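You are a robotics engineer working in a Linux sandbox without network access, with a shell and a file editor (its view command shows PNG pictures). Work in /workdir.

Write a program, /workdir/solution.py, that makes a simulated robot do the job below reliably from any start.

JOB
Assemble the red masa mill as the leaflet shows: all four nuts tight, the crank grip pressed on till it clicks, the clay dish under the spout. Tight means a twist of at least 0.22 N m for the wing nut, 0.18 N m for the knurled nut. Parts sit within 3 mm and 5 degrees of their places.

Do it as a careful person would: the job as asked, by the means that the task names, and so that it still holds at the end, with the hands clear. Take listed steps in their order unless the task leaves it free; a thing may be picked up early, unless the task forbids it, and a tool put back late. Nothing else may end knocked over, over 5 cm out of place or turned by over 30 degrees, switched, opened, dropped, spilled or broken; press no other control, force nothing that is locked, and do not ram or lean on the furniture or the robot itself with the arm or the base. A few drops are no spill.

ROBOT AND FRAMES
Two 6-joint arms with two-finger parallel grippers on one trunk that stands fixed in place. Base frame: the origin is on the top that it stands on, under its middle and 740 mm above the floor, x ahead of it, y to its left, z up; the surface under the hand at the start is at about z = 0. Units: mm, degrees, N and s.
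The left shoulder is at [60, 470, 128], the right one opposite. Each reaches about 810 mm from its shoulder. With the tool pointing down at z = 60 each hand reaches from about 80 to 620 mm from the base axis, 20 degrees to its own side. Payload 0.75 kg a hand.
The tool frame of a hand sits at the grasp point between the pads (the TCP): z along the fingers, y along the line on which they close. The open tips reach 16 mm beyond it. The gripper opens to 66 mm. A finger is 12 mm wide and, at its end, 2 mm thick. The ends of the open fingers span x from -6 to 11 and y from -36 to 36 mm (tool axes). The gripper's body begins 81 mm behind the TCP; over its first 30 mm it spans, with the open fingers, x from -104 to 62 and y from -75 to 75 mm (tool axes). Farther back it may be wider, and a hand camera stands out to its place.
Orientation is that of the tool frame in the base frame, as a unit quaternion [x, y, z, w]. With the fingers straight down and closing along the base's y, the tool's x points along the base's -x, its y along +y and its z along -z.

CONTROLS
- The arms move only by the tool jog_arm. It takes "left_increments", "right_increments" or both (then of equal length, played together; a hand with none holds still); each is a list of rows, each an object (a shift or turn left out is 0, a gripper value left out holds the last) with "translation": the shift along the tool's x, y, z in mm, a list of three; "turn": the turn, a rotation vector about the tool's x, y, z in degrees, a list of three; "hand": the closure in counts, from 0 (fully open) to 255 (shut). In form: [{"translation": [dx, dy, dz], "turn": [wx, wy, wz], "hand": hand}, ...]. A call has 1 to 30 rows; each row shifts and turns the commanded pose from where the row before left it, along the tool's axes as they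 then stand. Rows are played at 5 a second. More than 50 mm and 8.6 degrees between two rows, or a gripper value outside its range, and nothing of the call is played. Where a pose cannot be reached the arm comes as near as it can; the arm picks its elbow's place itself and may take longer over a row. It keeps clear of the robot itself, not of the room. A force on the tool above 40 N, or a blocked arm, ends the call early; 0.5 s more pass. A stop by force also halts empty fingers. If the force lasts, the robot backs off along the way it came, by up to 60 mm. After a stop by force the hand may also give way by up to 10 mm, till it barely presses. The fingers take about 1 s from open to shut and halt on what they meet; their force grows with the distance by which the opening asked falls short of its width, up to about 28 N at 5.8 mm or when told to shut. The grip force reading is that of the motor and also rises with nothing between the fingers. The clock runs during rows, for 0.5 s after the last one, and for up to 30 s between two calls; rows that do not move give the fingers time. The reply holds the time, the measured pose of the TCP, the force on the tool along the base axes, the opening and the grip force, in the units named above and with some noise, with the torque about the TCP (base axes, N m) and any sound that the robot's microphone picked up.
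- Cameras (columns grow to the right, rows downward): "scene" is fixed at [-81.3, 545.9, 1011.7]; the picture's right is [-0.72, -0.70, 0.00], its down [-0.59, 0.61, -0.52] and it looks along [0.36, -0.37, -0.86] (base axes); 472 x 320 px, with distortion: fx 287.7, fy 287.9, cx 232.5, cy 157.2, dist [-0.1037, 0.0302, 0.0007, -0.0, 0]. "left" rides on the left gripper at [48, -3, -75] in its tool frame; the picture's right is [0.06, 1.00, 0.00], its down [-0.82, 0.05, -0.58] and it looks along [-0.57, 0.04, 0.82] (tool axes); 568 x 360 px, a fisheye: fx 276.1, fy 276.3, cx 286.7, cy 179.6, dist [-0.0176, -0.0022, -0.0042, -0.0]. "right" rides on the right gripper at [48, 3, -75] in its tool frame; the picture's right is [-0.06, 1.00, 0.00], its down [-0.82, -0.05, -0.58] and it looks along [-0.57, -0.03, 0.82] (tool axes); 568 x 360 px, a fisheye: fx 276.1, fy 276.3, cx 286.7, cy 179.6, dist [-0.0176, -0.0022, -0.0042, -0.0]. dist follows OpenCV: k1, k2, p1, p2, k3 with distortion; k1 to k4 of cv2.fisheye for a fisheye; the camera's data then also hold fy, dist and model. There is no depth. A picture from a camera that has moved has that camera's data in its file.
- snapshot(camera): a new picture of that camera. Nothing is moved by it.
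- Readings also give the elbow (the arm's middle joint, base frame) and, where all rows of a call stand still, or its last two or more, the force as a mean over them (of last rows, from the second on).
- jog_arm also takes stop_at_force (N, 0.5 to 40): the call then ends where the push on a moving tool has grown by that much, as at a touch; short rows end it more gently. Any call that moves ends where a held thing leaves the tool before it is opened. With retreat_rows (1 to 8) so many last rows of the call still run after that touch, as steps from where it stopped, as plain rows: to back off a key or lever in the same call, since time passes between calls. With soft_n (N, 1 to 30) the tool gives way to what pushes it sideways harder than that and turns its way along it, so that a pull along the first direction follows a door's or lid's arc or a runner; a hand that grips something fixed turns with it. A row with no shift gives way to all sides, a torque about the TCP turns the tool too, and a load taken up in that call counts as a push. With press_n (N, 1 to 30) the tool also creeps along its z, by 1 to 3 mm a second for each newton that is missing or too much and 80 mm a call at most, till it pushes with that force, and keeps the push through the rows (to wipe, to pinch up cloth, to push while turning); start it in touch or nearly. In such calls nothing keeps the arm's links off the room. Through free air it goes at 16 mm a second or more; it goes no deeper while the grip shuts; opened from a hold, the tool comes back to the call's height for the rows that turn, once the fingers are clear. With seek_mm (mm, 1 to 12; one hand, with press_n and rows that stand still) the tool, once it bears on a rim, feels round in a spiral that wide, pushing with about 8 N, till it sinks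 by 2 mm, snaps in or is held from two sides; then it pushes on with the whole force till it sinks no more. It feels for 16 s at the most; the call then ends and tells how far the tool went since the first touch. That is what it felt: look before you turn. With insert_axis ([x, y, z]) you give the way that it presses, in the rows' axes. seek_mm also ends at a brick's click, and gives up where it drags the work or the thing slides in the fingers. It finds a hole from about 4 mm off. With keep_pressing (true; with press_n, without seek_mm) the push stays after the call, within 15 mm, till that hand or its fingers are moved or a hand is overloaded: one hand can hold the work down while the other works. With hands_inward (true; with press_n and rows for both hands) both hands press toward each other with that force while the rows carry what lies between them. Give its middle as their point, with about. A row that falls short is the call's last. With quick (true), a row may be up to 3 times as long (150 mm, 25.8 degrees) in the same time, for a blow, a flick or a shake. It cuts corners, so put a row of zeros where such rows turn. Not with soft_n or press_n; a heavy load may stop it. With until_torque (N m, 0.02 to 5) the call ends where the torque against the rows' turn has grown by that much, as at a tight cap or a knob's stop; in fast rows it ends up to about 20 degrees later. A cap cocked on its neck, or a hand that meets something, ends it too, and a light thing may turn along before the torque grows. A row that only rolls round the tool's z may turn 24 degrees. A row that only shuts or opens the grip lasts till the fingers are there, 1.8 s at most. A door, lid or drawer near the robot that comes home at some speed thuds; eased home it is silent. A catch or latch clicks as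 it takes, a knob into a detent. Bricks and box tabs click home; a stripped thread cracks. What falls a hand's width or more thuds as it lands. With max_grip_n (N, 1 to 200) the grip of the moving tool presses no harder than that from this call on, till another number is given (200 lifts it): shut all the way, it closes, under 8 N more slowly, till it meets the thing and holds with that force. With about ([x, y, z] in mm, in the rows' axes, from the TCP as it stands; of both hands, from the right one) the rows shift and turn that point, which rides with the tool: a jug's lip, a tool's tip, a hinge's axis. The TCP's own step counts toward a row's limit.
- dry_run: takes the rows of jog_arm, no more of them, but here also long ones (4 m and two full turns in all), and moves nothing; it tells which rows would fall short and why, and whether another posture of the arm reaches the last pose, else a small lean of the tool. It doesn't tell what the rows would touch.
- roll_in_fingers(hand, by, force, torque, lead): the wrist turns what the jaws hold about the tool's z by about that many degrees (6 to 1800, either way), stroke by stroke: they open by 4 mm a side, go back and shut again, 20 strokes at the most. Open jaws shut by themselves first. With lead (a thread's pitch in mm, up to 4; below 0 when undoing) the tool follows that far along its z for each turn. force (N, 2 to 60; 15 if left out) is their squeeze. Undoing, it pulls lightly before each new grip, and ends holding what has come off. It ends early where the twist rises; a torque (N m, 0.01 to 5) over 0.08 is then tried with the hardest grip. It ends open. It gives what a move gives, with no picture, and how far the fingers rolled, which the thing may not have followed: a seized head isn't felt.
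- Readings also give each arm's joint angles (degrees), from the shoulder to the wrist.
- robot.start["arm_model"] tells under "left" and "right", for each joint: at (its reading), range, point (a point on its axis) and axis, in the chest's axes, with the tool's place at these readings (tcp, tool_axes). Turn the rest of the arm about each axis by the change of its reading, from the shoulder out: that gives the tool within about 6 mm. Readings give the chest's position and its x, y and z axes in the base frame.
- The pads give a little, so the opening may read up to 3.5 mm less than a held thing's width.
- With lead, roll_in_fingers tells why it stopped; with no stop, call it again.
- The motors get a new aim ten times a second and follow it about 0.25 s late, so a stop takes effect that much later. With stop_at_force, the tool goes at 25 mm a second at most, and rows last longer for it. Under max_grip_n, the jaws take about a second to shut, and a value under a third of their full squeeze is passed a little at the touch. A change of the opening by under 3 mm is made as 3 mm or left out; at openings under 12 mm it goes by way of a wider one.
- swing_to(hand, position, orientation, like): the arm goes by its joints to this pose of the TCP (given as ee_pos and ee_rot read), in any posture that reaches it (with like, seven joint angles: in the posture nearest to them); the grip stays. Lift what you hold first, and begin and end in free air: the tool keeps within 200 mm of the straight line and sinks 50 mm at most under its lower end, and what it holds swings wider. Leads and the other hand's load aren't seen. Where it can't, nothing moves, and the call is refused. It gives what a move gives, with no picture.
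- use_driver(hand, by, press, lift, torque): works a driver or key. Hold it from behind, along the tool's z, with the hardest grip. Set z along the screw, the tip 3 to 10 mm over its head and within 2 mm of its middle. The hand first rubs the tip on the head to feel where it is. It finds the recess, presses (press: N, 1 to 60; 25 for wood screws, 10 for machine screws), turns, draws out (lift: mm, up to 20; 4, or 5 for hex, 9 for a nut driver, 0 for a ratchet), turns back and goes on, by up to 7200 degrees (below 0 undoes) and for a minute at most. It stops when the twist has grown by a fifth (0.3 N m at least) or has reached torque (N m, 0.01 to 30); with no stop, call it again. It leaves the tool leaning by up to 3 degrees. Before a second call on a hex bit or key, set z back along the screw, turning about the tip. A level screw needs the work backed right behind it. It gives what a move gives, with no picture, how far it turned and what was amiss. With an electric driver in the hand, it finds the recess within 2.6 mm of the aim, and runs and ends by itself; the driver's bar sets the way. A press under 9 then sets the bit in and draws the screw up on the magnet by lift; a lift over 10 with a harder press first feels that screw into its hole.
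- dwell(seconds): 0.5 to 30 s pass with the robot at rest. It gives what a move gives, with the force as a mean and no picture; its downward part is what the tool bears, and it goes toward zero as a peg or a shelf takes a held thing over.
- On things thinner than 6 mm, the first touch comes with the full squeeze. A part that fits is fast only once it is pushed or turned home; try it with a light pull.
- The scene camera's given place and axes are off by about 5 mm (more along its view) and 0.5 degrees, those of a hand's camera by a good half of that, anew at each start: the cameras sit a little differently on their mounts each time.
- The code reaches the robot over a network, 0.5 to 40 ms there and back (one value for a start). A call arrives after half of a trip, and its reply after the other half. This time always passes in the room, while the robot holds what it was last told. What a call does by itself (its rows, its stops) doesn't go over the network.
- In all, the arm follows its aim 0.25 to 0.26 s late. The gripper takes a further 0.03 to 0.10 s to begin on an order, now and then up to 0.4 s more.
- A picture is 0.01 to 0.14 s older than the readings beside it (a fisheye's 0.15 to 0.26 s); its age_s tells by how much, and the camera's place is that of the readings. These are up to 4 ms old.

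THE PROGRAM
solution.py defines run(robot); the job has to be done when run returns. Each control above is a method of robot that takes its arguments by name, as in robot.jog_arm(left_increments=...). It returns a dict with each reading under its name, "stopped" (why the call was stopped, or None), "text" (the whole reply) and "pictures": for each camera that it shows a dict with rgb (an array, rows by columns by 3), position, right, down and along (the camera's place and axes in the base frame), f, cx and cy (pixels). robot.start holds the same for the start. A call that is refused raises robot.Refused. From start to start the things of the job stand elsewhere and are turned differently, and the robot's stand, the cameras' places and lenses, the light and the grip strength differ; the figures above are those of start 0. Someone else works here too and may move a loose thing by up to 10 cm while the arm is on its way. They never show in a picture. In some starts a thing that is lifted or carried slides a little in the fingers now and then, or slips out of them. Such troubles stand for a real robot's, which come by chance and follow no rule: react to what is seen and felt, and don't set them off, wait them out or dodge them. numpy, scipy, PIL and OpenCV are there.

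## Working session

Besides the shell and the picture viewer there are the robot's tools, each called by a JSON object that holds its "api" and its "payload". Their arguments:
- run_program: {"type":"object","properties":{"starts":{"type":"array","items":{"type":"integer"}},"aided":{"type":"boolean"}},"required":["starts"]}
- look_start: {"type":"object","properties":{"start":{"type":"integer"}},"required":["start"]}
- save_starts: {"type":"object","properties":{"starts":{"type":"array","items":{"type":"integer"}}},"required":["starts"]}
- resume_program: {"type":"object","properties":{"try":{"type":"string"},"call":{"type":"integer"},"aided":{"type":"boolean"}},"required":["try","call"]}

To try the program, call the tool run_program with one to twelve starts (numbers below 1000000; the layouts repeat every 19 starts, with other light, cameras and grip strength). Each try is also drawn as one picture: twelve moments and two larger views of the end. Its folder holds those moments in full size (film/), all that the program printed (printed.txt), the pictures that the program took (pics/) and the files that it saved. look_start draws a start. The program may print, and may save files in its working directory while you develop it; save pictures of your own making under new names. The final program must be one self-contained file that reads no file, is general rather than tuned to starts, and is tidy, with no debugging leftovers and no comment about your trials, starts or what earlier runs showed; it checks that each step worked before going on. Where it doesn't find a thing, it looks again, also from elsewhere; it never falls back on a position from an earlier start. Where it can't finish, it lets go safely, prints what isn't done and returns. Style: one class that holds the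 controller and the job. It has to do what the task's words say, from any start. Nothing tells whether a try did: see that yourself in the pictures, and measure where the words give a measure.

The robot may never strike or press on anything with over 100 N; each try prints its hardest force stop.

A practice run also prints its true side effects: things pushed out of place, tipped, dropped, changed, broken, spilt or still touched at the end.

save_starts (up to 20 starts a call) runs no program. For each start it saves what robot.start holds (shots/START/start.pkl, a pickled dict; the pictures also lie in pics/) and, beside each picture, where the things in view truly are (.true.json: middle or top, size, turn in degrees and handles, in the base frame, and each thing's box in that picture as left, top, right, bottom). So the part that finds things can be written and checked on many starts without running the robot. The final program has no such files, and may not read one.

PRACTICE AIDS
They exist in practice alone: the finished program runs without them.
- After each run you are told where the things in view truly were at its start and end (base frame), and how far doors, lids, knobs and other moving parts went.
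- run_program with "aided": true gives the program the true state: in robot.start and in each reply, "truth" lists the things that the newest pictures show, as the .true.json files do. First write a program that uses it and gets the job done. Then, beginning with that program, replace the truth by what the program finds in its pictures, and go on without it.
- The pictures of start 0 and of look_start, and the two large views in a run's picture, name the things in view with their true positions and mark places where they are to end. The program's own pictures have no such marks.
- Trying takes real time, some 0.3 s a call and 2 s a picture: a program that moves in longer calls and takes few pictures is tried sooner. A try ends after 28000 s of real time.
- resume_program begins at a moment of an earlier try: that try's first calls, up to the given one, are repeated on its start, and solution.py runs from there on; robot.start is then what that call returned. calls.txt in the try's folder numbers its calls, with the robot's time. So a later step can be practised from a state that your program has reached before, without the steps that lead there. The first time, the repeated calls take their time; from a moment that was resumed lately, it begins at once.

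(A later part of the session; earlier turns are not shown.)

```bash
cd /workdir; cat src/c_view.py src/f_plan.py
```

```text
# ----------------------------------------------------------------------------------------------
# Pictures: fitting a shape's edges to those in a hand camera's picture.
# ----------------------------------------------------------------------------------------------

class Fit:
    """A pose in the camera's frame, what the edges tell about a twist of it, and how well they match."""

    def __init__(self, place, information, pull, support, points):
        self.place, self.information, self.pull, self.support, self.points = place, information, pull, support, points

    def evidence(self, expected):
        """Information and pull on a twist of the expected pose, allowing for edges that are slightly off."""
        middle, size = self.points.mean(0), np.sqrt(self.points.var(0).sum())
        sight = (inverse(self.place)[:3, 3] - middle) * 0.2 / size
        floor = spread(0.15, 0.15, 0.15, *[0.15 / size / DEG] * 3)
        floor[:3, :3] += np.outer(sight, sight)
        about = adjoint(pose(middle))
        soften = np.linalg.inv(np.eye(6) + self.information @ about @ floor @ about.T)
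        return soften @ self.information, soften @ (self.information @ to_twist(inverse(expected) @ self.place) + self.pull)


def camera_pose(picture):
    axes = np.array([picture['right'], picture['down'], picture['along']]).T
    return pose(picture['position'], Rotation.from_matrix(axes).as_matrix())


class View:
    """One fisheye picture with its edges, and the arm and joints that it was taken with."""

    def __init__(self, picture, arm, joints):
        self.arm, self.joints = arm, joints
        self.focus = np.array([picture['f'], picture['fy']])
        self.centre = np.array([picture['cx'], picture['cy']])
        self.lens = np.array(picture['dist'], float)
        self.image = cv2.GaussianBlur(np.asarray(picture['rgb'], np.float32), (0, 0), 0.7)
        level = cv2.GaussianBlur(self.image.mean(2), (0, 0), 2)[..., None] + 20
        self.slope_x = cv2.Scharr(self.image, -1, 1, 0) / 32 / level
        self.slope_y = cv2.Scharr(self.image, -1, 0, 1) / 32 / level
        self.open = np.zeros(self.image.shape[:2], np.uint8)
        cv2.circle(self.open, tuple(int(c) for c in self.centre), 288, 1, -1)
        self.open[:2] = self.open[-2:] = self.open[:, :2] = self.open[:, -2:] = 0
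        self.blurred = {}

    def eye(self):
        """The camera's pose in the base frame."""
        return self.arm.tool(self.joints) @ self.arm.mount

    def project(self, points):
        off = np.hypot(points[..., 0], points[..., 1]) + 1e-9
        t = np.arctan2(off, points[..., 2])
        bent = t * (1 + t * t * np.polyval(self.lens[::-1], np.minimum(t * t, 1.7)))
        return self.centre + self.focus * points[..., :2] * (bent / off)[..., None]

    def rays(self, pixels):
        flat = (np.atleast_2d(pixels) - self.centre) / self.focus
        t = bent = np.linalg.norm(flat, axis=1) + 1e-9
        for _ in range(5):
            t = bent / (1 + t * t * np.polyval(self.lens[::-1], t * t))
        return np.c_[flat * (np.sin(t) / bent)[:, None], np.cos(t)]

    def spot(self, pixel, height):
        """The point at this height that a pixel shows."""
        eye = self.eye()
        ray = eye[:3, :3] @ self.rays(pixel)[0]
        return eye[:3, 3] + ray * (height - eye[2, 3]) / min(ray[2], -0.05)

    @staticmethod
    def at(image, pixels, mode=cv2.INTER_LINEAR):
        grid = np.asarray(pixels, np.float32)
        if grid.ndim == 3:
            return cv2.remap(image, grid, None, mode)
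        if not len(grid):
            return np.zeros((0,) + image.shape[2:], image.dtype)
        return cv2.remap(image, grid[:, None], None, mode)[:, 0]

    def shows(self, points):
        return (self.at(self.open, self.project(points), cv2.INTER_NEAREST) > 0) & (points[..., 2] > 0)

    def cover(self, points):
        """Leaves out what lies behind a polygon of points in the camera's frame."""
        polygon = np.round(self.project(points)).astype(np.int32)
        cv2.fillPoly(self.open, [polygon], 0)
        cv2.polylines(self.open, [polygon], True, 0, 4)

    def blot(self, points):
        """Leaves out what lies behind a dense cloud of points in the camera's frame."""
        columns, rows = np.round(self.project(points[self.shows(points)])).astype(int).T
        dots = np.zeros_like(self.open)
        dots[rows, columns] = 1
        self.open &= 1 - cv2.erode(cv2.dilate(dots, np.ones((9, 9))), np.ones((7, 7)))

    def directions(self, blur):
        """Edge strength with its doubled angle as two channels, so that clutter averages out."""
        if blur not in self.blurred:
            xx, yy, xy = ((a * b).sum(2) for a, b in ((self.slope_x, self.slope_x), (self.slope_y, self.slope_y),
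                                                      (self.slope_x, self.slope_y)))
            field = np.dstack([xx - yy, 2 * xy]) * (self.open / (xx + yy + 0.05 ** 2))[..., None]
            self.blurred[blur] = cv2.GaussianBlur(field.astype(np.float32), (0, 0), blur)
        return self.blurred[blur]

    def visible(self, shape, place, others=()):
        """The points and tangents of a shape's edges that this picture would show."""
        eye = inverse(place)[:3, 3]
        points, tangents = shape.outline(eye, np.clip(np.linalg.norm(eye) / 110, 0.7, 4.0))
        seen = self.shows(carry(place, points))
        seen[seen] = ~shape.hides(points[seen], eye)
        for other, its_place in others:
            into = inverse(its_place)
            seen[seen] = ~other.hides(carry(into @ place, points[seen]), into[:3, 3])
        return points[seen], tangents[seen]

    def normals(self, points, tangents):
        pixels = self.project(points)
        along = unit(self.project(points + 0.1 * tangents) - pixels)
        return pixels, np.stack([-along[..., 1], along[..., 0]], -1)

    def match(self, points, tangents, reach):
        """For each edge point: pixels to the picture's edge, a weight, and how a twist moves it."""
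        pixels, normal = self.normals(points, tangents)
        steps = np.arange(-reach, reach + 0.01, 0.5)
        grid = pixels[:, None] + steps[None, :, None] * normal[:, None]
        x, y = (self.at(slope, grid, cv2.INTER_CUBIC) for slope in (self.slope_x, self.slope_y))
        across = np.linalg.norm(x * normal[:, None, :1] + y * normal[:, None, 1:], axis=2)
        along = np.linalg.norm(x * normal[:, None, 1:] - y * normal[:, None, :1], axis=2)
        strength = np.maximum(across - along, 0) * self.at(self.open, grid, cv2.INTER_NEAREST)
        strength = (strength ** 2 / (strength ** 2 + 0.04 ** 2))[:, 1:-1]
        strength *= (across[:, 1:-1] >= across[:, :-2]) & (across[:, 1:-1] > across[:, 2:])
        best, each = (strength * np.exp(-2 * (steps[1:-1] / reach) ** 2)).argmax(1), np.arange(len(points))
        before, top, after = (across[each, best + i] for i in range(3))
        weight = strength[each, best]
        gap = (steps[best + 1] + 0.25 * (before - after) / np.minimum(before - 2 * top + after, -1e-9)) * (weight > 0)
        moves = ((self.project(points[:, None] + 0.05 * np.eye(3)) - pixels[:, None]) * normal[:, None]).sum(2) / 0.05
        return gap, weight, np.c_[moves, np.cross(points, moves)]

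    def refine(self, points, tangents, place, expected, doubt, reaches):
        """Draws the edges onto the picture's, held back by the expected place and the doubt about it.

        The shape may be a little wider or taller than its model, so its size in the picture counts for less."""
        hold = np.linalg.inv(doubt)
        for reach in reaches:
            gap, weight, moves = self.match(carry(place, points), tangents @ place[:3, :3].T, reach)
            moves = moves @ adjoint(place)
            trust = weight / (1 + (4 * gap / reach) ** 2) ** 2
            information, pull = moves.T @ (moves * trust[:, None]), moves.T @ (trust * gap)
            step = np.linalg.solve(information + hold, pull - hold @ to_twist(inverse(expected) @ place))
            place = place @ from_twist(step)
        gap = gap - moves @ step
        outward = np.clip((points - points.mean(0)) / (points.std(0) + 0.5), -1.5, 1.5) * moves[:, :3]
        moves = np.c_[moves, outward[:, :2].sum(1), outward[:, 2]]
        trust = trust / (1 + len(points) / 200)
        information, pull = moves.T @ (moves * trust[:, None]), moves.T @ (trust * gap)
        swelling = information[:6, 6:] @ np.linalg.inv(information[6:, 6:] + np.diag((0.15 + points.std(0)[1:] / 200) ** -2))
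        return Fit(place, information[:6, :6] - swelling @ information[6:, :6], pull[:6] - swelling @ pull[6:],
                   np.mean(weight * np.exp(-0.5 * (gap / 0.7) ** 2)), points)

    def guesses(self, points, tangents, expected, doubt, keep):
        """The likeliest of many places drawn within the doubt, and how many pixels they may be off."""
        thin = slice(None, None, max(1, len(points) // 150))
        points, tangents, root = points[thin], tangents[thin], np.linalg.cholesky(doubt)
        pixels, normal = self.normals(carry(expected, points), tangents @ expected[:3, :3].T)
        moves = np.array([self.project(carry(expected @ from_twist(0.01 * twist), points)) - pixels for twist in root.T]) / 0.01
        scatter = np.sqrt((moves ** 2).sum((0, 2)).mean())
        if scatter < 1.5:
            return [], 4
        draws = np.random.default_rng(0).normal(0, 1.3, (int(np.clip(40 * scatter ** 2, 300, 8000)), 6))
        blur = 1.0 if scatter < 8 else 2.0
        field = self.at(self.directions(blur), pixels + np.tensordot(draws, moves, 1))
        doubled = np.c_[normal[:, 0] ** 2 - normal[:, 1] ** 2, 2 * normal[:, 0] * normal[:, 1]]
        score = (field * doubled).sum(2).mean(1) - 0.002 * (draws ** 2).sum(1)
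        return [expected @ from_twist(root @ draws[i]) for i in np.argsort(-score)[:keep]], 4 + 2 * blur

    def fit(self, shape, expected, doubt, others=(), keep=4):
        """Finds a shape near its expected place in the camera's frame; None if too little of it shows."""
        points, tangents = self.visible(shape, expected, others)
        if len(points) < 12:
            return None
        doubt = doubt + spread(0.2, 0.2, 0.2, 0.1, 0.1, 0.1)
        starts, reach = self.guesses(points, tangents, expected, doubt, keep)
        best = max((self.refine(points, tangents, start, expected, doubt, (reach, reach, 4, 4, 3))
                    for start in [expected] + starts), key=lambda fit: fit.support)
        points, tangents = self.visible(shape, best.place, others)
        return self.refine(points, tangents, best.place, expected, doubt, (3, 3, 2.5)) if len(points) >= 12 else None


class Belief:
    """A Kalman filter over attributes of the arms and things: poses, or the six offsets of an arm."""

    def __init__(self, unknowns):
        self.slots = {unknown: slice(6 * i, 6 * i + 6) for i, unknown in enumerate(unknowns)}
        self.covariance = np.zeros((6 * len(unknowns),) * 2)

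    def reset(self, unknown, doubt):
        slot = self.slots[unknown]
        self.covariance[slot] = self.covariance[:, slot] = 0
        self.covariance[slot, slot] = doubt

    def loosen(self, unknown, doubt):
        self.covariance[self.slots[unknown], self.slots[unknown]] += doubt

    def dependence(self, terms):
        matrix = np.zeros((6, len(self.covariance)))
        for unknown, block in terms:
            matrix[:, self.slots[unknown]] += block
        return matrix

    def doubt(self, dependence):
        return dependence @ self.covariance @ dependence.T

    def surprise(self, dependence, information, pull):
        """By how many standard deviations this evidence would move what it is about."""
        doubt = self.doubt(dependence)
        weights = np.linalg.solve(np.eye(6) + information @ doubt, pull)
        return np.sqrt(max(weights @ doubt @ weights, 0))

    def update(self, dependence, information, pull):
        gain = self.covariance @ dependence.T @ np.linalg.inv(np.eye(6) + information @ self.doubt(dependence))
        steps, covariance = gain @ pull, self.covariance - gain @ information @ dependence @ self.covariance
        self.covariance = (covariance + covariance.T) / 2
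        for (owner, name), slot in self.slots.items():
            if steps[slot].any():
                value = getattr(owner, name)
                setattr(owner, name, value + steps[slot] if value.ndim == 1 else value @ from_twist(steps[slot]))


# ----------------------------------------------------------------------------------------------
# Searching: several views put together into a plan of the table, in which the parts are sought.
# ----------------------------------------------------------------------------------------------

class Plan:
    """Edges and colours of a patch of the table as seen from above, level by level."""

    CELL = 1.5

    def __init__(self, views, low, high):
        self.views, self.layers = views, {}
        self.knots = np.dstack(np.meshgrid(*(np.arange(a, b, 8 * self.CELL) for a, b in zip(low, high)), indexing='ij'))
        self.places = cv2.resize(self.knots, None, fx=8, fy=8)
        self.free, self.tints = np.ones(self.places.shape[:2], np.float32), []
        for view in views:
            red, green, blue = np.moveaxis(np.log(view.image + 10), 2, 0)
            around = cv2.medianBlur(view.image[..., 1].astype(np.uint8), 61)
            tint = np.dstack([red - green, blue - green, green - np.log(around + np.float32(10))])
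            table = tint[(view.open > 0) & (red - green < -0.06) & (blue < green)]
            self.tints.append(tint - np.median(table, axis=0) if len(table) > 3000 else tint)

    def layer(self, height):
        """Five channels: the edges' strength by their doubled angle, redness, blueness and lightness."""
        if height not in self.layers:
            total, weights = np.zeros(self.places.shape[:2] + (5,), np.float32), np.full(self.places.shape[:2], 0.1, np.float32)
            for view, tint in zip(self.views, self.tints):
                points = carry(inverse(view.eye()), np.insert(self.knots, 2, height, axis=2))
                near = (300 / np.linalg.norm(points, axis=2)) ** 4 * view.shows(points)
                if near.max() > 0.2:
                    box = tuple(slice(i.min(), i.max() + 1) for i in np.nonzero(near > 0.2))
                    pixels, near = (cv2.resize(a[box].astype(np.float32), None, fx=8, fy=8) for a in (view.project(points), near))
                    box = tuple(slice(8 * part.start, 8 * part.stop) for part in box)
                    weight = near * cv2.erode(view.at(view.open, pixels, cv2.INTER_NEAREST), None)
                    colours = view.at(tint, pixels)
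                    dx, dy = (cv2.Scharr(colours, -1, *way) / 32 for way in ((0, 1), (1, 0)))
                    xx, yy, xy = (cv2.transform(a * b, np.ones((1, 3))) for a, b in ((dx, dx), (dy, dy), (dx, dy)))
                    edges = np.dstack([xx - yy, 2 * xy]) / (xx + yy + 0.05 ** 2)[..., None]
                    total[box] += np.dstack([edges, colours]) * weight[..., None]
                    weights[box] += weight
            self.layers[height] = cv2.split(cv2.GaussianBlur(total / weights[..., None], (0, 0), 0.6))
        return self.layers[height]

    def strike(self, points):
        """Leaves out the cells under these points, which belong to something known."""
        cells = np.round((points[:, :2] - self.places[8, 8]) / self.CELL).astype(int) + 8
        taken = np.zeros_like(self.free)
        taken[tuple(cells[((cells >= 0) & (cells < taken.shape)).all(1)].T)] = 1
        self.free *= 1 - cv2.dilate(taken, np.ones((5, 5)))

    def add(self, score, image, point, factor):
        """Adds to each cell's score what the image holds at a point's distance from it."""
        i, j = np.round(point[:2] / self.CELL).astype(int)
        rows, columns = score.shape
        to = score[max(-i, 0):rows - max(i, 0), max(-j, 0):columns - max(j, 0)]
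        cv2.scaleAdd(image[max(i, 0):rows - max(-i, 0), max(j, 0):columns - max(-j, 0)], factor, to, to)

    def candidates(self, thing, count):
        """The places where the plan looks most like the thing, each with its score."""
        eye, draw = UP * 1e4, np.random.default_rng(0)
        edges, tangents = thing.shape.outline(eye, self.CELL)
        level = draw.permutation(np.nonzero((abs(tangents[:, 2]) < 0.3) & ~thing.shape.hides(edges, eye))[0])[:60]
        face = draw.permutation(thing.fine[~thing.shape.hides(thing.fine, eye, 0.1)])[:30]
        *heights, middle = 5 * np.round((np.r_[edges[level, 2], face[:, 2].mean()] + thing.rest) / 5)
        layers = {height: [channel * self.free for channel in self.layer(height)[:2]] for height in set(heights)}
        unlike = sum(((tint - mean) / width) ** 2 for tint, mean, width in zip(self.layer(middle)[2:], *thing.colour))
        likeness = np.exp(-unlike / 2) * self.free
        best, yaws = np.full((2, *likeness.shape), -1.0)
        for yaw in np.arange(0, thing.period or 1, 3 * self.CELL / thing.size / DEG):
            turn, score = upright(0, 0, 0, yaw), np.zeros_like(likeness)
            for point in carry(turn, face):
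                self.add(score, likeness, point, 1 / len(face))
            for point, (x, y, _), height in zip(carry(turn, edges[level]), carry(turn, tangents[level]), heights):
                self.add(score, layers[height][0], point, (y * y - x * x) / len(level))
                self.add(score, layers[height][1], point, -2 * x * y / len(level))
            yaws[score > best] = yaw
            best = np.maximum(best, score)
        found = []
        for _ in range(count):
            cell = np.unravel_index(best.argmax(), best.shape)
            found.append((best[cell], upright(*self.places[cell], thing.rest, yaws[cell])))
            best[np.linalg.norm(self.places - self.places[cell], axis=2) < 20] = -1
        return found
```

```bash
cd /workdir; cat tools/devjob.py tools/exp.py tools/dev.py tools/fake.py tools/p1.py; cat solution.py
```

```text
import os; os.environ['OPENBLAS_NUM_THREADS']='1'; os.environ['OMP_NUM_THREADS']='1'
import sys,types,traceback
exec(open('/workdir/tools/dev.py').read()); cv2.setNumThreads(0)
import io
class Counted:
    def __init__(s,robot): s._l=[]; s._r=robot; s.start=robot.start; s.Refused=robot.Refused; s.n=0; s.t=0; s.real=0; s.truth={}; s.note(robot.start)
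    def note(s,r):
        s.t=r.get('time_s',s.t); w=0
        s.last=r.get('truth') or getattr(s,'_l',[]); s._l=s.last
        for t in r.get('truth') or []:
            n=t['name']
            if n=='wing nut': n+=str(w); w+=1
            s.truth[n]=t
    def __getattr__(s,name):
        def f(**kw):
            t=time.time(); s.n+=1; r=getattr(s._r,name)(**kw); s.real+=time.time()-t; s.note(r); return r
        return f
class P(pickle.Pickler):
    def persistent_id(s,o):
        if isinstance(o,Counted): return 'robot'
        if isinstance(o,type) and o.__name__ in ('Grip','Way','Arm','Thing','Shape','Belief','Dev','MillAssembler','Fit','View','Exp') : return o.__name__
class U(pickle.Unpickler):
    def persistent_load(s,k): return s.robot if k=='robot' else globals().get(k,Dev)
def save(o,path):
    with open(path,'wb') as f: P(f).dump(o)
def load(path,robot=None):
    with open(path,'rb') as f: u=U(f); u.robot=robot; return u.load()
def fmt(p): return '%s yaw %.1f tilt %.1f'%(p[:3,3].round(1),yaw_of(p),tilt_of(p))
def describe(T):
    z=T[:3,2]; lean=np.degrees(np.arccos(-z[2])); return '%s%.0f@%.0f'%('-' if T[2,0]>0.01 else '',lean,heading(z) if lean>1 else heading(-T[:3,0]))
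def tw(p): t=to_twist(p); return np.r_[t[:3],t[3:]/DEG].round(1)
class Dev(MillAssembler):
    verbose=True; keep=True
    def __init__(s,robot):
        super().__init__(Counted(robot)); s.moves=[]; s.fits=[]; s.newmill=1
    def say(s,*a): print(f'[{s.robot.n} {s.robot.t:.0f}s]',*a,flush=True)
    def log(s,*a):
        with open('log.txt','a') as f: print(f'[{s.robot.n} {s.robot.t:.0f}s]',*a,file=f)
    def order(s,control,**kw):
        r=super().order(control,**kw)
        if control!='jog_arm' or r['stopped'] or 'sound' in r or any(w in r['text'] for w in ('click','thud','crack','reach')): s.log(control,r['stopped'],{k:v for k,v in r.items() if not k.startswith(('left_','right_','chest','head','text','pictures','truth','time_s','stopped'))},'|'.join(l for l in r['text'].split('\n') if not l.startswith(('left_','right_','chest','head','time_s')))[:500])
        return r
    def glide(s,arm,way,pace,rest=0,lead=None):
        q0,aim0,sag0=arm.joints,arm.aim,arm.sag
        super().glide(arm,way,pace,rest,lead)
        s.moves.append((s.robot.n,arm.side,q0,aim0,sag0,way[-1],way[-2] if len(way)>1 else q0,arm.aim,arm.joints,lead is None,arm.load and arm.load.name,s.reply[arm.side+'_force'],s.reply[arm.side+'_wrist_torque']))
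    def snapshot(s,arm):
        r=super().snapshot(arm); r[0]['n']=s.robot.n; return r
    def view(s,snapshot):
        v=MillAssembler.view(snapshot); v.rgb=snapshot[0]['rgb']; v.n=snapshot[0].get('n',0); return v
    def locate(s,view,thing,least=0.35,**kw):
        before=inverse(view.eye())@thing.where(); dep=s.dependence(view,thing); got=[]; orig=view.fit
        def fit(*a,**k): got.append((orig(*a,**k),a)); return got[-1][0]
        view.fit=fit; sur=[]; so=s.belief.surprise; s.belief.surprise=lambda *a:(sur.append(so(*a)),sur[-1])[1]
        try: r=super().locate(view,thing,least,**kw)
        finally: del view.fit; del s.belief.surprise
        f=got[-1][0] if got else None
        if f is None: s.log('fit',view.n,view.arm.side[0],thing.name,'hidden'); return r
        d=to_twist(inverse(before)@f.place)
        s.log('fit',view.n,view.arm.side[0],thing.name,'OK' if r else 'REJ','sup %.2f n %d sur %.1f'%(f.support,len(f.points),sur[-1] if sur else -1),'d',np.r_[d[:3],d[3:]/DEG].round(1),'dist %.0f'%np.linalg.norm(f.place[:3,3]))
        if s.keep:
            uv=view.project(carry(f.place,f.points)); c=(uv.max(0)+uv.min(0))/2; h=max((uv.max(0)-uv.min(0)).max()/2*1.3,25)
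            im=draw(view,[(uv,(255,0,255) if r else (0,0,255))],(c[0],c[1],h),400); cv2.putText(im,'%d%s %s %.2f'%(view.n,view.arm.side[0],thing.name,f.support),(4,14),0,0.5,(0,255,255))
            os.makedirs('fits',exist_ok=True); cv2.imwrite('fits/%04d_%s.jpg'%(view.n,thing.name.replace(' ','_')),im)
        return r
    def lower(s,arm,th,height,*a,**k):
        b=s.offset(th); r=super().lower(arm,th,height,*a,**k); t=lambda p:np.r_[to_twist(p)[:3],to_twist(p)[3:]/DEG].round(1)
        if height<b[2,3]: s.log('  lower',round(height,1),t(b),'->',t(s.offset(th)),np.array(s.reply[arm.side+'_force']))
        return r
    def plan(s,th):
        w=super().plan(th); s.say(th.name,th.place[:2,3].round(),w.arm.side[0],'%.1f'%w.cost,describe(s.lying(th)@w.grip.tool),'->',describe(w.goal@w.grip.tool),'drop',w.drop,'' if w.final else 'stage %s'%w.goal[:2,3]); return w
    def grasp(s,th,way):
        try: super().grasp(th,way)
        finally: s.log('held',way.arm.width,th.holder and tw(way.grip.tool@th.place))
    def find(s,arm,th):
        s.say(' FIND',th.name); super().find(arm,th); s.say(' found',fmt(th.place))
    def enter(s,arm,th,g):
        n=len(s.moves); s.tries=0; super().enter(arm,th,g); s.say(' gate',g,'moves',len(s.moves)-n,tw(s.offset(th)))
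    def descend(s,arm,th,h):
        r=super().descend(arm,th,h); s.say(' down',round(h,1),tw(s.offset(th)),s.reply[arm.side+'_force']); return r
    def inspect(s,th,h):
        r=super().inspect(th,h); s.say(' inspect',bool(r),tw(s.offset(th)),s.true(th)); return r
    def true(s,th):
        key={'spindle':'mill spindle','wiper':'masa wiper','worm':'feed worm','gasket':'ring gasket','hopper':'corn hopper','bridge':'bearing bridge','crank':'mill crank','washer':'crank washer','dish':'clay dish'}.get(th.name,th.name)
        return [(t['centre'][:2],t['foot_top_z'],t['yaw'],t['tilt']) for t in s.robot.last if t['name']==key and np.linalg.norm(th.where()[:2,3]-t['centre'][:2])<70]
    def checkpoint(s,name):
        save(s,f'ck_{name}.pkl'); s.say('checkpoint',name,'call',s.robot.n,'cpu %.0f real %.0f'%(time.process_time(),s.robot.real))
    @classmethod
    def resume(cls,robot,path):
        s=load(path,Counted(robot)); s.__class__=cls; s.reply=robot.start; s.moves=[]
        for a in s.arms: a.read(robot.start)
        new=make_things(); s.fixtures=Shape().turned([(45, 0), (45, 700)], (-10, 0)).solid(LEAFLET).cloud(12)
        for a,b in zip(s.things,new):
            for k,v in vars(b).items():
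                if k not in ('place','holder','seated')+(('turn',) if 'turn' in vars(a) else ())+(('stand','rest') if 'gates' in vars(a) and k in ('stand','rest') and a.place is not None else ()): setattr(a,k,v)
        return s
exec(open('/workdir/tools/devjob.py').read())
import glob,re
def start_no(): return int(re.search(r'start(\d+)',os.getcwd()).group(1))
def describe(T):
    z=T[:3,2]; lean=np.degrees(np.arccos(-z[2])); return '%s%.0f@%.0f'%('-' if T[2,0]>0.01 else '',lean,heading(z) if lean>1 else heading(-T[:3,0]))
def guard(f):
    def run(robot):
        box={}
        try: f(robot,box)
        except Exception:
            traceback.print_exc(file=sys.stdout,limit=-2)
            if 's' in box: vars(box['s']).pop('roll',0); save(box['s'],'fail.pkl')
        if 's' in box: pickle.dump(box['s'].moves,open('moves.pkl','wb'))
    return run
def tw(p): t=to_twist(p); return np.r_[t[:3],t[3:]/DEG].round(1)
def take(s,arm,th,goals,drop=0):
    for _ in range(3):
        start=s.lying(th); c,grip,goal,d=s.choose(arm,th,start,goals,drop)
        s.say(th.name,arm.side,'cost %.1f'%c,describe(start@grip),'->',describe(goal@grip),'drop',d)
        s.travel(arm,s.hover(arm,start@grip,th.width+12),th.width+12,rest=2)
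        if not s.sight(arm,th): raise Trouble('not seen')
        s.say(' seen',tw(inverse(start)@th.place))
        if span(start,s.lying(th))<35: break
    s.grasp(arm,th,grip); s.say(' held w %.1f'%arm.width,tw(grip@th.place))
    return goal,d

def begin(robot,box,path=None):
    s=box['s']=Dev.resume(robot,path or f'/workdir/v/found{start_no()}.pkl'); s.floor=0; s.keep=True
    if not getattr(s,'newmill',0): s.mill.place=raised(s.mill.place,-2); s.newmill=1
    if path is None:
        for a in s.arms: a.sag=np.zeros(6)
    return s

def take_part(s,arm,th):
    th.turn=0; base=s.seat_of(th)
    goal,d=take(s,arm,th,[spun(base,t) for t in th.turns],th.drop)
    th.turn=yaw_of(inverse(base)@goal); th.stand=None; th.let=d
    return d
def F(s,arm): return np.array(s.reply[arm.side+'_force'])
def bring(s,arm,th):
    rise=s.headroom(s.obstacles(arm),th,s.seat_of(th))
    s.travel(arm,s.seat_of(th,rise)@inverse(th.place)); s.watch(s.other(arm)); s.say('rise %.0f'%rise,s.check_hold(arm,th),tw(s.offset(th)))
def gate(s,arm,th,g):
    s.hold_over(arm,th,g+5,1.0); ok=s.check_hold(arm,th); s.hold_over(arm,th,g+3); s.say('gate',g,ok,tw(s.offset(th)),F(s,arm))
    h=s.lower(arm,th,g-6); s.say(' ->',tw(s.offset(th)),F(s,arm)); return h<g-2.5
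def seat(s,arm,th,d=0):
    s.lower(arm,th,d-2 if d==0 else d,6); s.say('seat',tw(s.offset(th)),F(s,arm))
    s.let_go(arm,th,s.seat_of(th),spread(.5,.5,1,.3,.3,2)); s.say('let go',arm.width)
def truth(s,name):
    t=s.robot.truth.get(name); return t and {k:v for k,v in t.items() if k in('middle','turn','turned','tilt','turn_deg')}
def load_view(s,path):
    import json
    p=json.load(open(path[:-4]+'.json')); p['rgb']=cv2.imread(path)[:,:,::-1]
    arm=s.left if 'left' in path.split('/')[-1] else s.right
    reading=camera_pose(p)@inverse(arm.given_mount); j=arm.solve(reading)
    return s.view((p,arm,j,arm.width)),j

def tr(s,name,cam='right',high=True):
    r=s.robot.snapshot(camera=cam)
    return [(t['centre'],t['yaw'],t['tilt'],t['foot_top_z']) for t in r['truth'] if t['name']==name and (not high or t['centre'][2]>50)]
def TQ(s,arm): return np.array(s.reply[arm.side+'_wrist_torque'])
import glob as _g, pickle, json, sys, time
for _f in sorted(_g.glob('/workdir/src/*.py')): exec(compile(open(_f).read(),_f,'exec'))
sys.path.insert(0,'/workdir/tools')
from base import readlog
np.set_printoptions(precision=2,suppress=True,linewidth=220)
def draw(v,items,box,size=600,gain=1.4):
    x,y,h=box; k=size/(2*h); M=np.array([[k,0,-(x-h)*k],[0,k,-(y-h)*k]])
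    src=getattr(v,'rgb',v.image)
    im=cv2.warpAffine(np.ascontiguousarray(src[:,:,::-1]).astype(np.uint8),M,(size,size),flags=cv2.INTER_CUBIC); im=(255*(im/255.)**(1/gain)).astype(np.uint8)
    for uv,col in items:
        for p in (uv-[x-h,y-h])*k:
            if np.isfinite(p).all() and abs(p).max()<1e4: cv2.circle(im,(int(round(p[0])),int(round(p[1]))),1,col,-1)
    return im
def sheet(ims,cols,dst='/workdir/v/a.png'):
    ims=list(ims)
    while len(ims)%cols: ims.append(ims[0]*0)
    cv2.imwrite(dst,np.vstack([np.hstack(ims[i:i+cols]) for i in range(0,len(ims),cols)]))
def overlay(v,sh,rel,size=450,pad=1.3,text='',others=(),dots=True):
    P,T=v.visible(sh,rel,others)
    if len(P)<2: return np.zeros((size,size,3),np.uint8)
    uv=v.project(carry(rel,P)); c=(uv.max(0)+uv.min(0))/2; h=max((uv.max(0)-uv.min(0)).max()/2*pad,12)
    im=draw(v,[(uv,(255,0,255))] if dots else [],(c[0],c[1],h),size); cv2.putText(im,text,(4,14),0,0.5,(0,255,255)); return im
def shots_of(run):
    """(index, side, picture, last reading) for each snapshot of a logged run"""
    L=readlog(f'/workdir/runs/{run}/log.pkl'); last=L[0][2]; out=[]
    for i,(n,kw,r,dt) in enumerate(L):
        if n=='snapshot': out.append((i,kw['camera'],r['pictures'][kw['camera']],last))
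        elif 'left_ee_pos' in r: last=r
    return L[0][2],out
exec(open('/workdir/tools/devjob.py').read())
class Fake:
    """kinematic stand-in for planner tests"""
    class Refused(Exception): pass
    def __init__(s,n):
        s.start=pickle.load(open(f'/workdir/shots/{n}/start.pkl','rb')); s.arms={h:Arm(h,s.start) for h in ('left','right')}
        s.cmd={h:a.forward(a.joints) for h,a in s.arms.items()}; s.w={h:66. for h in s.arms}; s.t=0
        s.start['truth']=json.load(open(f'/workdir/shots/{n}/pics/000_scene.true.json'))
        if isinstance(s.start['truth'],dict): s.start['truth']=s.start['truth']['things']
    def reply(s):
        r={'stopped':None,'text':'','time_s':s.t,'pictures':{}}
        for h,a in s.arms.items():
            T=s.cmd[h]; q=a.solve(T); assert q is not None
            r.update({h+'_ee_pos':T[:3,3],h+'_ee_rot':Rotation.from_matrix(T[:3,:3]).as_quat(),h+'_joint angles':np.insert(q,2,0),h+'_width':s.w[h],h+'_force':[0,0,0],h+'_wrist_torque':[0,0,0]})
        return r
    def jog_arm(s,left_increments=(),right_increments=(),**kw):
        for h,rows in (('left',left_increments),('right',right_increments)):
            assert len(rows)<=30
            for r in rows:
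                t,w=np.array(r.get('translation',[0,0,0])),np.array(r.get('turn',[0,0,0])); assert np.linalg.norm(t)<=50 and np.linalg.norm(w)<=8.6
                s.cmd[h]=s.cmd[h]@from_twist(np.r_[t,w*DEG])
                if 'hand' in r: s.w[h]=66*(1-r['hand']/255)
        s.t+=0.5+0.2*max(len(left_increments),len(right_increments)); return s.reply()
    def dry_run(s,**kw): return {'text':'every row is in reach','stopped':None}
    def swing_to(s,hand,position,orientation,like=None):
        s.cmd[hand]=pose(position,Rotation.from_quat(orientation).as_matrix()); return s.reply()
    def snapshot(s,camera):
        p=dict(s.start['pictures'][camera]); c=s.cmd[camera]@s.arms[camera].given_mount; p.update(position=c[:3,3],right=c[:3,0],down=c[:3,1],along=c[:3,2]); return {'pictures':{camera:p}}
exec(open('/workdir/tools/p2.py').read())
for n in map(int,sys.argv[1:]):
    s=found(n); print('start',n)
    for th in s.things[2:]:
        out=[]; t=time.time(); p0=th.place[:2,3].round()
        if th.name=='crank': th.turns=(270,)
        for k in range(3):
            try: w=s.plan(th)
            except Trouble as e: out.append('NONE'); break
            out.append('%s %.1f [%s -> %s] drop %d'%(w.arm.side[0],w.cost,describe(s.lying(th)@w.grip.tool),describe(w.goal@w.grip.tool),w.drop)+('' if w.final else ' stage %s'%w.goal[:2,3]))
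            th.stand=None; th.rest=0; th.place=w.goal
            if w.final: break
        print('  %-14s'%th.name,p0,' | '.join(out),'%.0fs'%(time.time()-t),flush=True)
        th.place=s.seat_of(th); th.seated=True
exec(open('/workdir/tools/exp.py').read(),globals())
@guard
def run(robot,box):
    s=begin(robot,box,'/workdir/runs/042_start4/ck_knurled_nut.pkl')
    L,R=s.arms; cur=s.named['knurled nut']
    roll=s.roll
    def r(arm,w,end,step,*a,**k):
        x=roll(arm,w,end,step,*a,**k); f=F(s,arm); T=s.twist(arm); fr=F(s,R)
        t=''
        if w==0:
            z=s.robot.snapshot(camera='right')['truth']; t=[(y['yaw'],y['tilt'],y['foot_top_z'][0]) for y in z if y['name'] in('knurled nut','mill crank')]
        s.log('roll',w,round(end),x[25:50],'q6 %.1f lag %.1f T %.2f w %.1f'%(arm.joints[5],(arm.aim-arm.joints)[5],T,arm.width),f,carry(inverse(upright(*s.seat_of(cur)[:3,3]))@arm.tool(),(0,0,12)).round(1),fr,t); return x
    s.roll=r
    tc=s.take_crank
    def take(*a):
        tc(*a); del s.roll,s.take_crank; s.checkpoint('held'); s.roll=r; s.say(R.width,F(s,R),tr(s,'mill crank'))
    s.take_crank=take
    s.tighten_knurled_nut()
    del s.roll; s.checkpoint('knurled_tight')
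```

```bash
cd /workdir; cat runs/043_start4/printed.txt | cut -c1-220; grep -n "roll" runs/043_start4/log.txt | cut -c1-230 | sed -n 1,200p | awk 'NR<=8 || NR>=18' | head -70
```

```text
[14 1612s] checkpoint held call 14 cpu 2 real 41
[15 1612s] 6.6 [-1.  -0.1 -2.5] [([394.0, 35.0, 219.0], -89.0, 1, [203.0, 235.0])]
[134 1740s] checkpoint knurled_tight call 134 cpu 4 real 402
6:[21 1622s] roll 40 50  q6 49.8 lag 0.2 T -0.01 w 38.8 [ 3.7 -3.6  2.3] [ 0.2 -0.1 12.3] [ 0.7  0.9 -2.3] 
7:[23 1626s] roll 0 -165  q6 -164.3 lag -0.7 T 0.04 w 25.9 [-0.2  1.1 -0.2] [-0.2 -0.1 12.1] [ 0.5 -0.9 -1.9] [(-90.0, 2, 205.0), (38.0, 1, 226.0)]
9:[25 1629s] roll 40 50  q6 49.2 lag 0.8 T 0.00 w 39.9 [-1.8  2.8 -2. ] [-0.   0.  14.6] [ 0.3 -0.4 -0.6] 
10:[28 1634s] roll 0 -165  q6 -164.3 lag -0.7 T 0.08 w 25.9 [-2.5  1.4  7.6] [ 1.1  0.  10.3] [ 1.5 -0.1 -2.3] [(-91.0, 2, 206.0), (-178.0, 1, 226.0)]
12:[30 1638s] roll 40 50  q6 49.1 lag 0.9 T -0.03 w 39.9 [ 2.4 -3.3  2.1] [ 0.7 -0.6 11.8] [ 0.3 -0.2 -0.8] 
13:[32 1642s] roll 0 -165  q6 -164.2 lag -0.8 T 0.05 w 25.5 [-2.3  1.7 -3.3] [ 0.5 -1.  11.2] [ 0.4  0.5 -1.9] [(-91.0, 3, 204.0), (-33.0, 1, 225.0)]
15:[34 1645s] roll 40 50  q6 49.2 lag 0.8 T -0.02 w 39.5 [ 1.6 -2.4  1.3] [ 0.8 -0.9 12.8] [ 0.7  1.1 -1.2] 
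16:[36 1649s] roll 0 -165  q6 -164.5 lag -0.5 T 0.06 w 25.5 [ 2.2 -1.6  1.3] [-0.3 -1.2 12.4] [ 0.4  0.  -1.2] [(-90.0, 3, 205.0), (111.0, 1, 224.0)]
31:[58 1690s] roll 0 -165  q6 -163.7 lag -1.3 T 0.18 w 25.9 [-12.1  12.    0.1] [0.5 1.7 9.4] [-0.3 -1.2 -4.7] [(-93.0, 2, 206.0), (113.0, 1, 223.0)]
33:[60 1693s] roll 40 50  q6 49.4 lag 0.6 T 0.01 w 39.9 [-1.7  1.3 -1.4] [ 0.6  1.1 14.3] [-0.4  1.  -3.3] 
34:[62 1698s] roll 0 -165  q6 -164.0 lag -1.0 T 0.14 w 25.5 [ 1.2 -0.8 -0.3] [ 1.4  1.2 16.2] [-2.   0.4 -2.4] [(-92.0, 0, 210.0), (-101.0, 1, 227.0)]
36:[64 1701s] roll 40 50  q6 49.4 lag 0.6 T 0.01 w 39.5 [-1.3  2.5 -1.5] [ 0.7  1.1 18.1] [ 0.1  1.7 -2.5] 
39:[68 1705s] roll 0 -165 nd): the torque grew by t q6 30.0 lag -0.6 T 0.09 w 26.6 [-0.6  1.   0.8] [3.8 1.1 9.4] [-1.1  0.9  0.2] [(-93.0, 1, 210.0), (-115.0, 1, 227.0)]
40:[70 1706s] roll 0 25  q6 26.0 lag -0.6 T 0.11 w 26.6 [ 2.  -1.7  2.4] [3.9 0.9 9.3] [-0.4  0.2 -2. ] [(-93.0, 1, 210.0), (-119.0, 1, 227.0)]
41:[72 1707s] roll 0 21  q6 22.2 lag -0.8 T 0.17 w 26.6 [ 2.2 -3.   5.3] [4.2 0.3 7.2] [-1.1  1.  -3.7] [(-94.0, 1, 207.0), (-123.0, 1, 224.0)]
42:[74 1708s] roll 0 17  q6 19.1 lag -1.7 T 0.36 w 26.6 [-4.4  3.9  0.3] [4.  0.6 7.2] [-3.4  0.3 -3.9] [(-94.0, 1, 207.0), (-126.0, 1, 224.0)]
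43:[76 1709s] roll 0 13  q6 15.2 lag -1.8 T 0.38 w 26.9 [-3.2  3.8 -0.1] [4.2 0.7 7.3] [-3.1 -0.3 -2.6] [(-94.0, 1, 207.0), (-127.0, 1, 224.0)]
44:[78 1710s] roll 0 9  q6 10.9 lag -1.6 T 0.34 w 26.9 [-2.4  2.6  0.1] [4.1 0.6 7.2] [-2.7  1.  -1.2] [(-94.0, 1, 207.0), (-127.0, 1, 224.0)]
45:[80 1711s] roll 0 5  q6 6.5 lag -1.1 T 0.21 w 26.9 [-0.9  0.2  0.2] [4.1 0.3 7.3] [-2.2  0.5 -1.9] [(-94.0, 1, 207.0), (-127.0, 1, 224.0)]
46:[82 1712s] roll 0 1  q6 2.2 lag -0.8 T 0.19 w 26.6 [-6.   4.6  0.4] [4.1 0.3 7.1] [-1.4 -0.4 -1.6] [(-94.0, 1, 207.0), (-127.0, 1, 224.0)]
47:[84 1712s] roll 0 -3  q6 -2.1 lag -0.5 T 0.06 w 26.2 [-4.5  4.8 -0.3] [4.  0.  7.2] [-1.3 -0.5 -0.4] [(-94.0, 1, 207.0), (-127.0, 1, 224.0)]
50:[87 1714s] roll 0 -165 nd): the torque grew by t q6 -9.0 lag -0.4 T -0.03 w 26.9 [ 0.6 -1.5  2.2] [ 3.5 -0.3  7.1] [ 0.2  1.4 -1.5] [(-94.0, 1, 207.0), (-117.0, 1, 224.0)]
51:[89 1716s] roll 0 -13  q6 -12.8 lag -0.6 T 0.15 w 26.9 [ 0.6 -2.8  3.8] [ 3.5 -0.5  6.8] [-1.4  0.3 -3.3] [(-95.0, 1, 206.0), (-121.0, 1, 223.0)]
52:[91 1717s] roll 0 -17  q6 -16.5 lag -0.9 T 0.14 w 26.9 [-0.3  0.   2. ] [ 3.3 -0.4  6.3] [-2.2 -0.5 -2.2] [(-95.0, 1, 206.0), (-125.0, 1, 223.0)]
53:[93 1718s] roll 0 -21  q6 -19.8 lag -1.7 T 0.36 w 26.9 [-2.   1.2 -0.5] [ 3.5 -0.1  6.2] [-3.1 -1.8 -1.7] [(-95.0, 1, 206.0), (-127.0, 1, 223.0)]
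54:[95 1719s] roll 0 -25  q6 -23.6 lag -1.9 T 0.33 w 26.9 [-3.7  2.8  0.5] [ 3.4 -0.2  6.4] [-3.7 -1.9 -1.5] [(-95.0, 1, 206.0), (-128.0, 1, 223.0)]
55:[97 1720s] roll 0 -29  q6 -28.1 lag -1.3 T 0.26 w 26.9 [-0.9 -1.7  1.6] [ 3.3 -0.4  6.4] [-3.  -1.  -2.1] [(-95.0, 1, 206.0), (-128.0, 1, 223.0)]
56:[99 1721s] roll 0 -33  q6 -32.3 lag -1.1 T 0.20 w 26.9 [-4.1  3.2 -0.2] [ 3.  -0.6  6.2] [-2.9 -2.4 -1.6] [(-95.0, 1, 206.0), (-128.0, 1, 223.0)]
57:[101 1722s] roll 0 -37  q6 -36.9 lag -0.5 T 0.13 w 26.6 [ 2.8 -4.8  8.3] [ 3.  -1.6  4.7] [-1.   1.8 -6.2] [(-95.0, 1, 204.0), (-128.0, 1, 221.0)]
60:[104 1724s] roll 0 -165 nd): the torque grew by t q6 -48.6 lag -0.2 T 0.01 w 26.9 [-3.6  3.3  0.7] [ 1.1 -1.9  5. ] [-0.1  0.7  0.7] [(-95.0, 1, 205.0), (-117.0, 1, 222.0)]
61:[106 1725s] roll 0 -53  q6 -52.0 lag -0.8 T 0.13 w 26.9 [ 1.4 -2.5  3.2] [ 1.3 -1.8  4.8] [ 0.9  1.5 -2.1] [(-96.0, 1, 205.0), (-121.0, 1, 222.0)]
62:[108 1726s] roll 0 -57  q6 -56.2 lag -0.6 T 0.10 w 26.9 [-0.2 -2.5  2.7] [ 1.3 -1.9  4.5] [-0.5 -0.3 -2.4] [(-96.0, 1, 204.0), (-125.0, 1, 221.0)]
63:[110 1727s] roll 0 -61  q6 -59.2 lag -1.6 T 0.32 w 26.9 [ 0.1 -3.3  5.8] [ 1.3 -1.9  4.2] [-2.4 -0.9 -1.8] [(-96.0, 1, 204.0), (-128.0, 1, 221.0)]
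64:[112 1728s] roll 0 -65  q6 -63.3 lag -1.5 T 0.31 w 26.9 [-4.   0.4  0.1] [ 0.9 -2.1  4.2] [-2.8 -1.5 -1.5] [(-96.0, 1, 204.0), (-129.0, 1, 221.0)]
65:[114 1729s] roll 0 -69  q6 -67.7 lag -1.1 T 0.22 w 26.9 [-4.1  0.4 -0.1] [ 0.7 -1.5  4.3] [-2.3 -2.3 -2.3] [(-96.0, 1, 204.0), (-129.0, 1, 221.0)]
66:[116 1730s] roll 0 -73  q6 -71.8 lag -1.0 T 0.16 w 26.6 [-5.1  2.2  0.5] [ 0.3 -2.1  4.2] [-2.1 -1.1 -0.5] [(-96.0, 1, 204.0), (-129.0, 1, 221.0)]
67:[118 1731s] roll 0 -77  q6 -76.1 lag -0.7 T 0.09 w 25.9 [-4.4  0.7  1.9] [-0.6 -2.7  4.1] [-1.7 -1.9 -0.9] [(-96.0, 1, 204.0), (-128.0, 1, 221.0)]
70:[121 1733s] roll 0 -165 nd): the torque grew by t q6 -84.8 lag -0.4 T 0.10 w 25.9 [-2.2 -3.3  9.7] [-4.  -5.5  3.8] [-0.7  0.3 -1.4] [(-96.0, 1, 204.0), (-119.0, 1, 221.0)]
71:[123 1734s] roll 0 -89  q6 -88.0 lag -1.2 T 0.23 w 25.9 [-8.   1.2  6.7] [-4.3 -5.5  3.9] [-0.2 -2.4 -1.3] [(-97.0, 1, 204.0), (-120.0, 1, 221.0)]
72:[125 1735s] roll 0 -93  q6 -92.0 lag -1.2 T 0.27 w 25.2 [-10.7   2.7   1.9] [-5.5 -5.4  4.1] [-1.2 -1.8  0.1] [(-97.0, 1, 204.0), (-121.0, 1, 221.0)]
73:[127 1736s] roll 0 -97  q6 -95.5 lag -1.7 T 0.29 w 24.8 [-11.7   4.    6. ] [-6.5 -5.4  4. ] [-1.  -3.8 -1.2] [(-97.0, 1, 204.0), (-122.0, 1, 221.0)]
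74:[129 1737s] roll 0 -101  q6 -99.8 lag -1.4 T 0.24 w 24.8 [-15.4   7.2  -0.5] [-6.9 -5.   3.9] [-1.4 -2.4  0. ] [(-96.0, 1, 204.0), (-126.0, 1, 221.0)]
75:[131 1738s] roll 0 -105  q6 -103.3 lag -1.9 T 0.38 w 24.8 [-16.7   9.2   1.3] [-7.8 -4.7  4. ] [-1.8 -4.   0.6] [(-96.0, 1, 204.0), (-127.0, 1, 221.0)]
76:[133 1739s] roll 0 -109  q6 -107.1 lag -2.1 T 0.53 w 24.5 [-17.7   8.8   0.7] [-8.2 -4.2  3.8] [-1.6 -3.1 -0.4] [(-97.0, 1, 204.0), (-128.0, 1, 221.0)]
```

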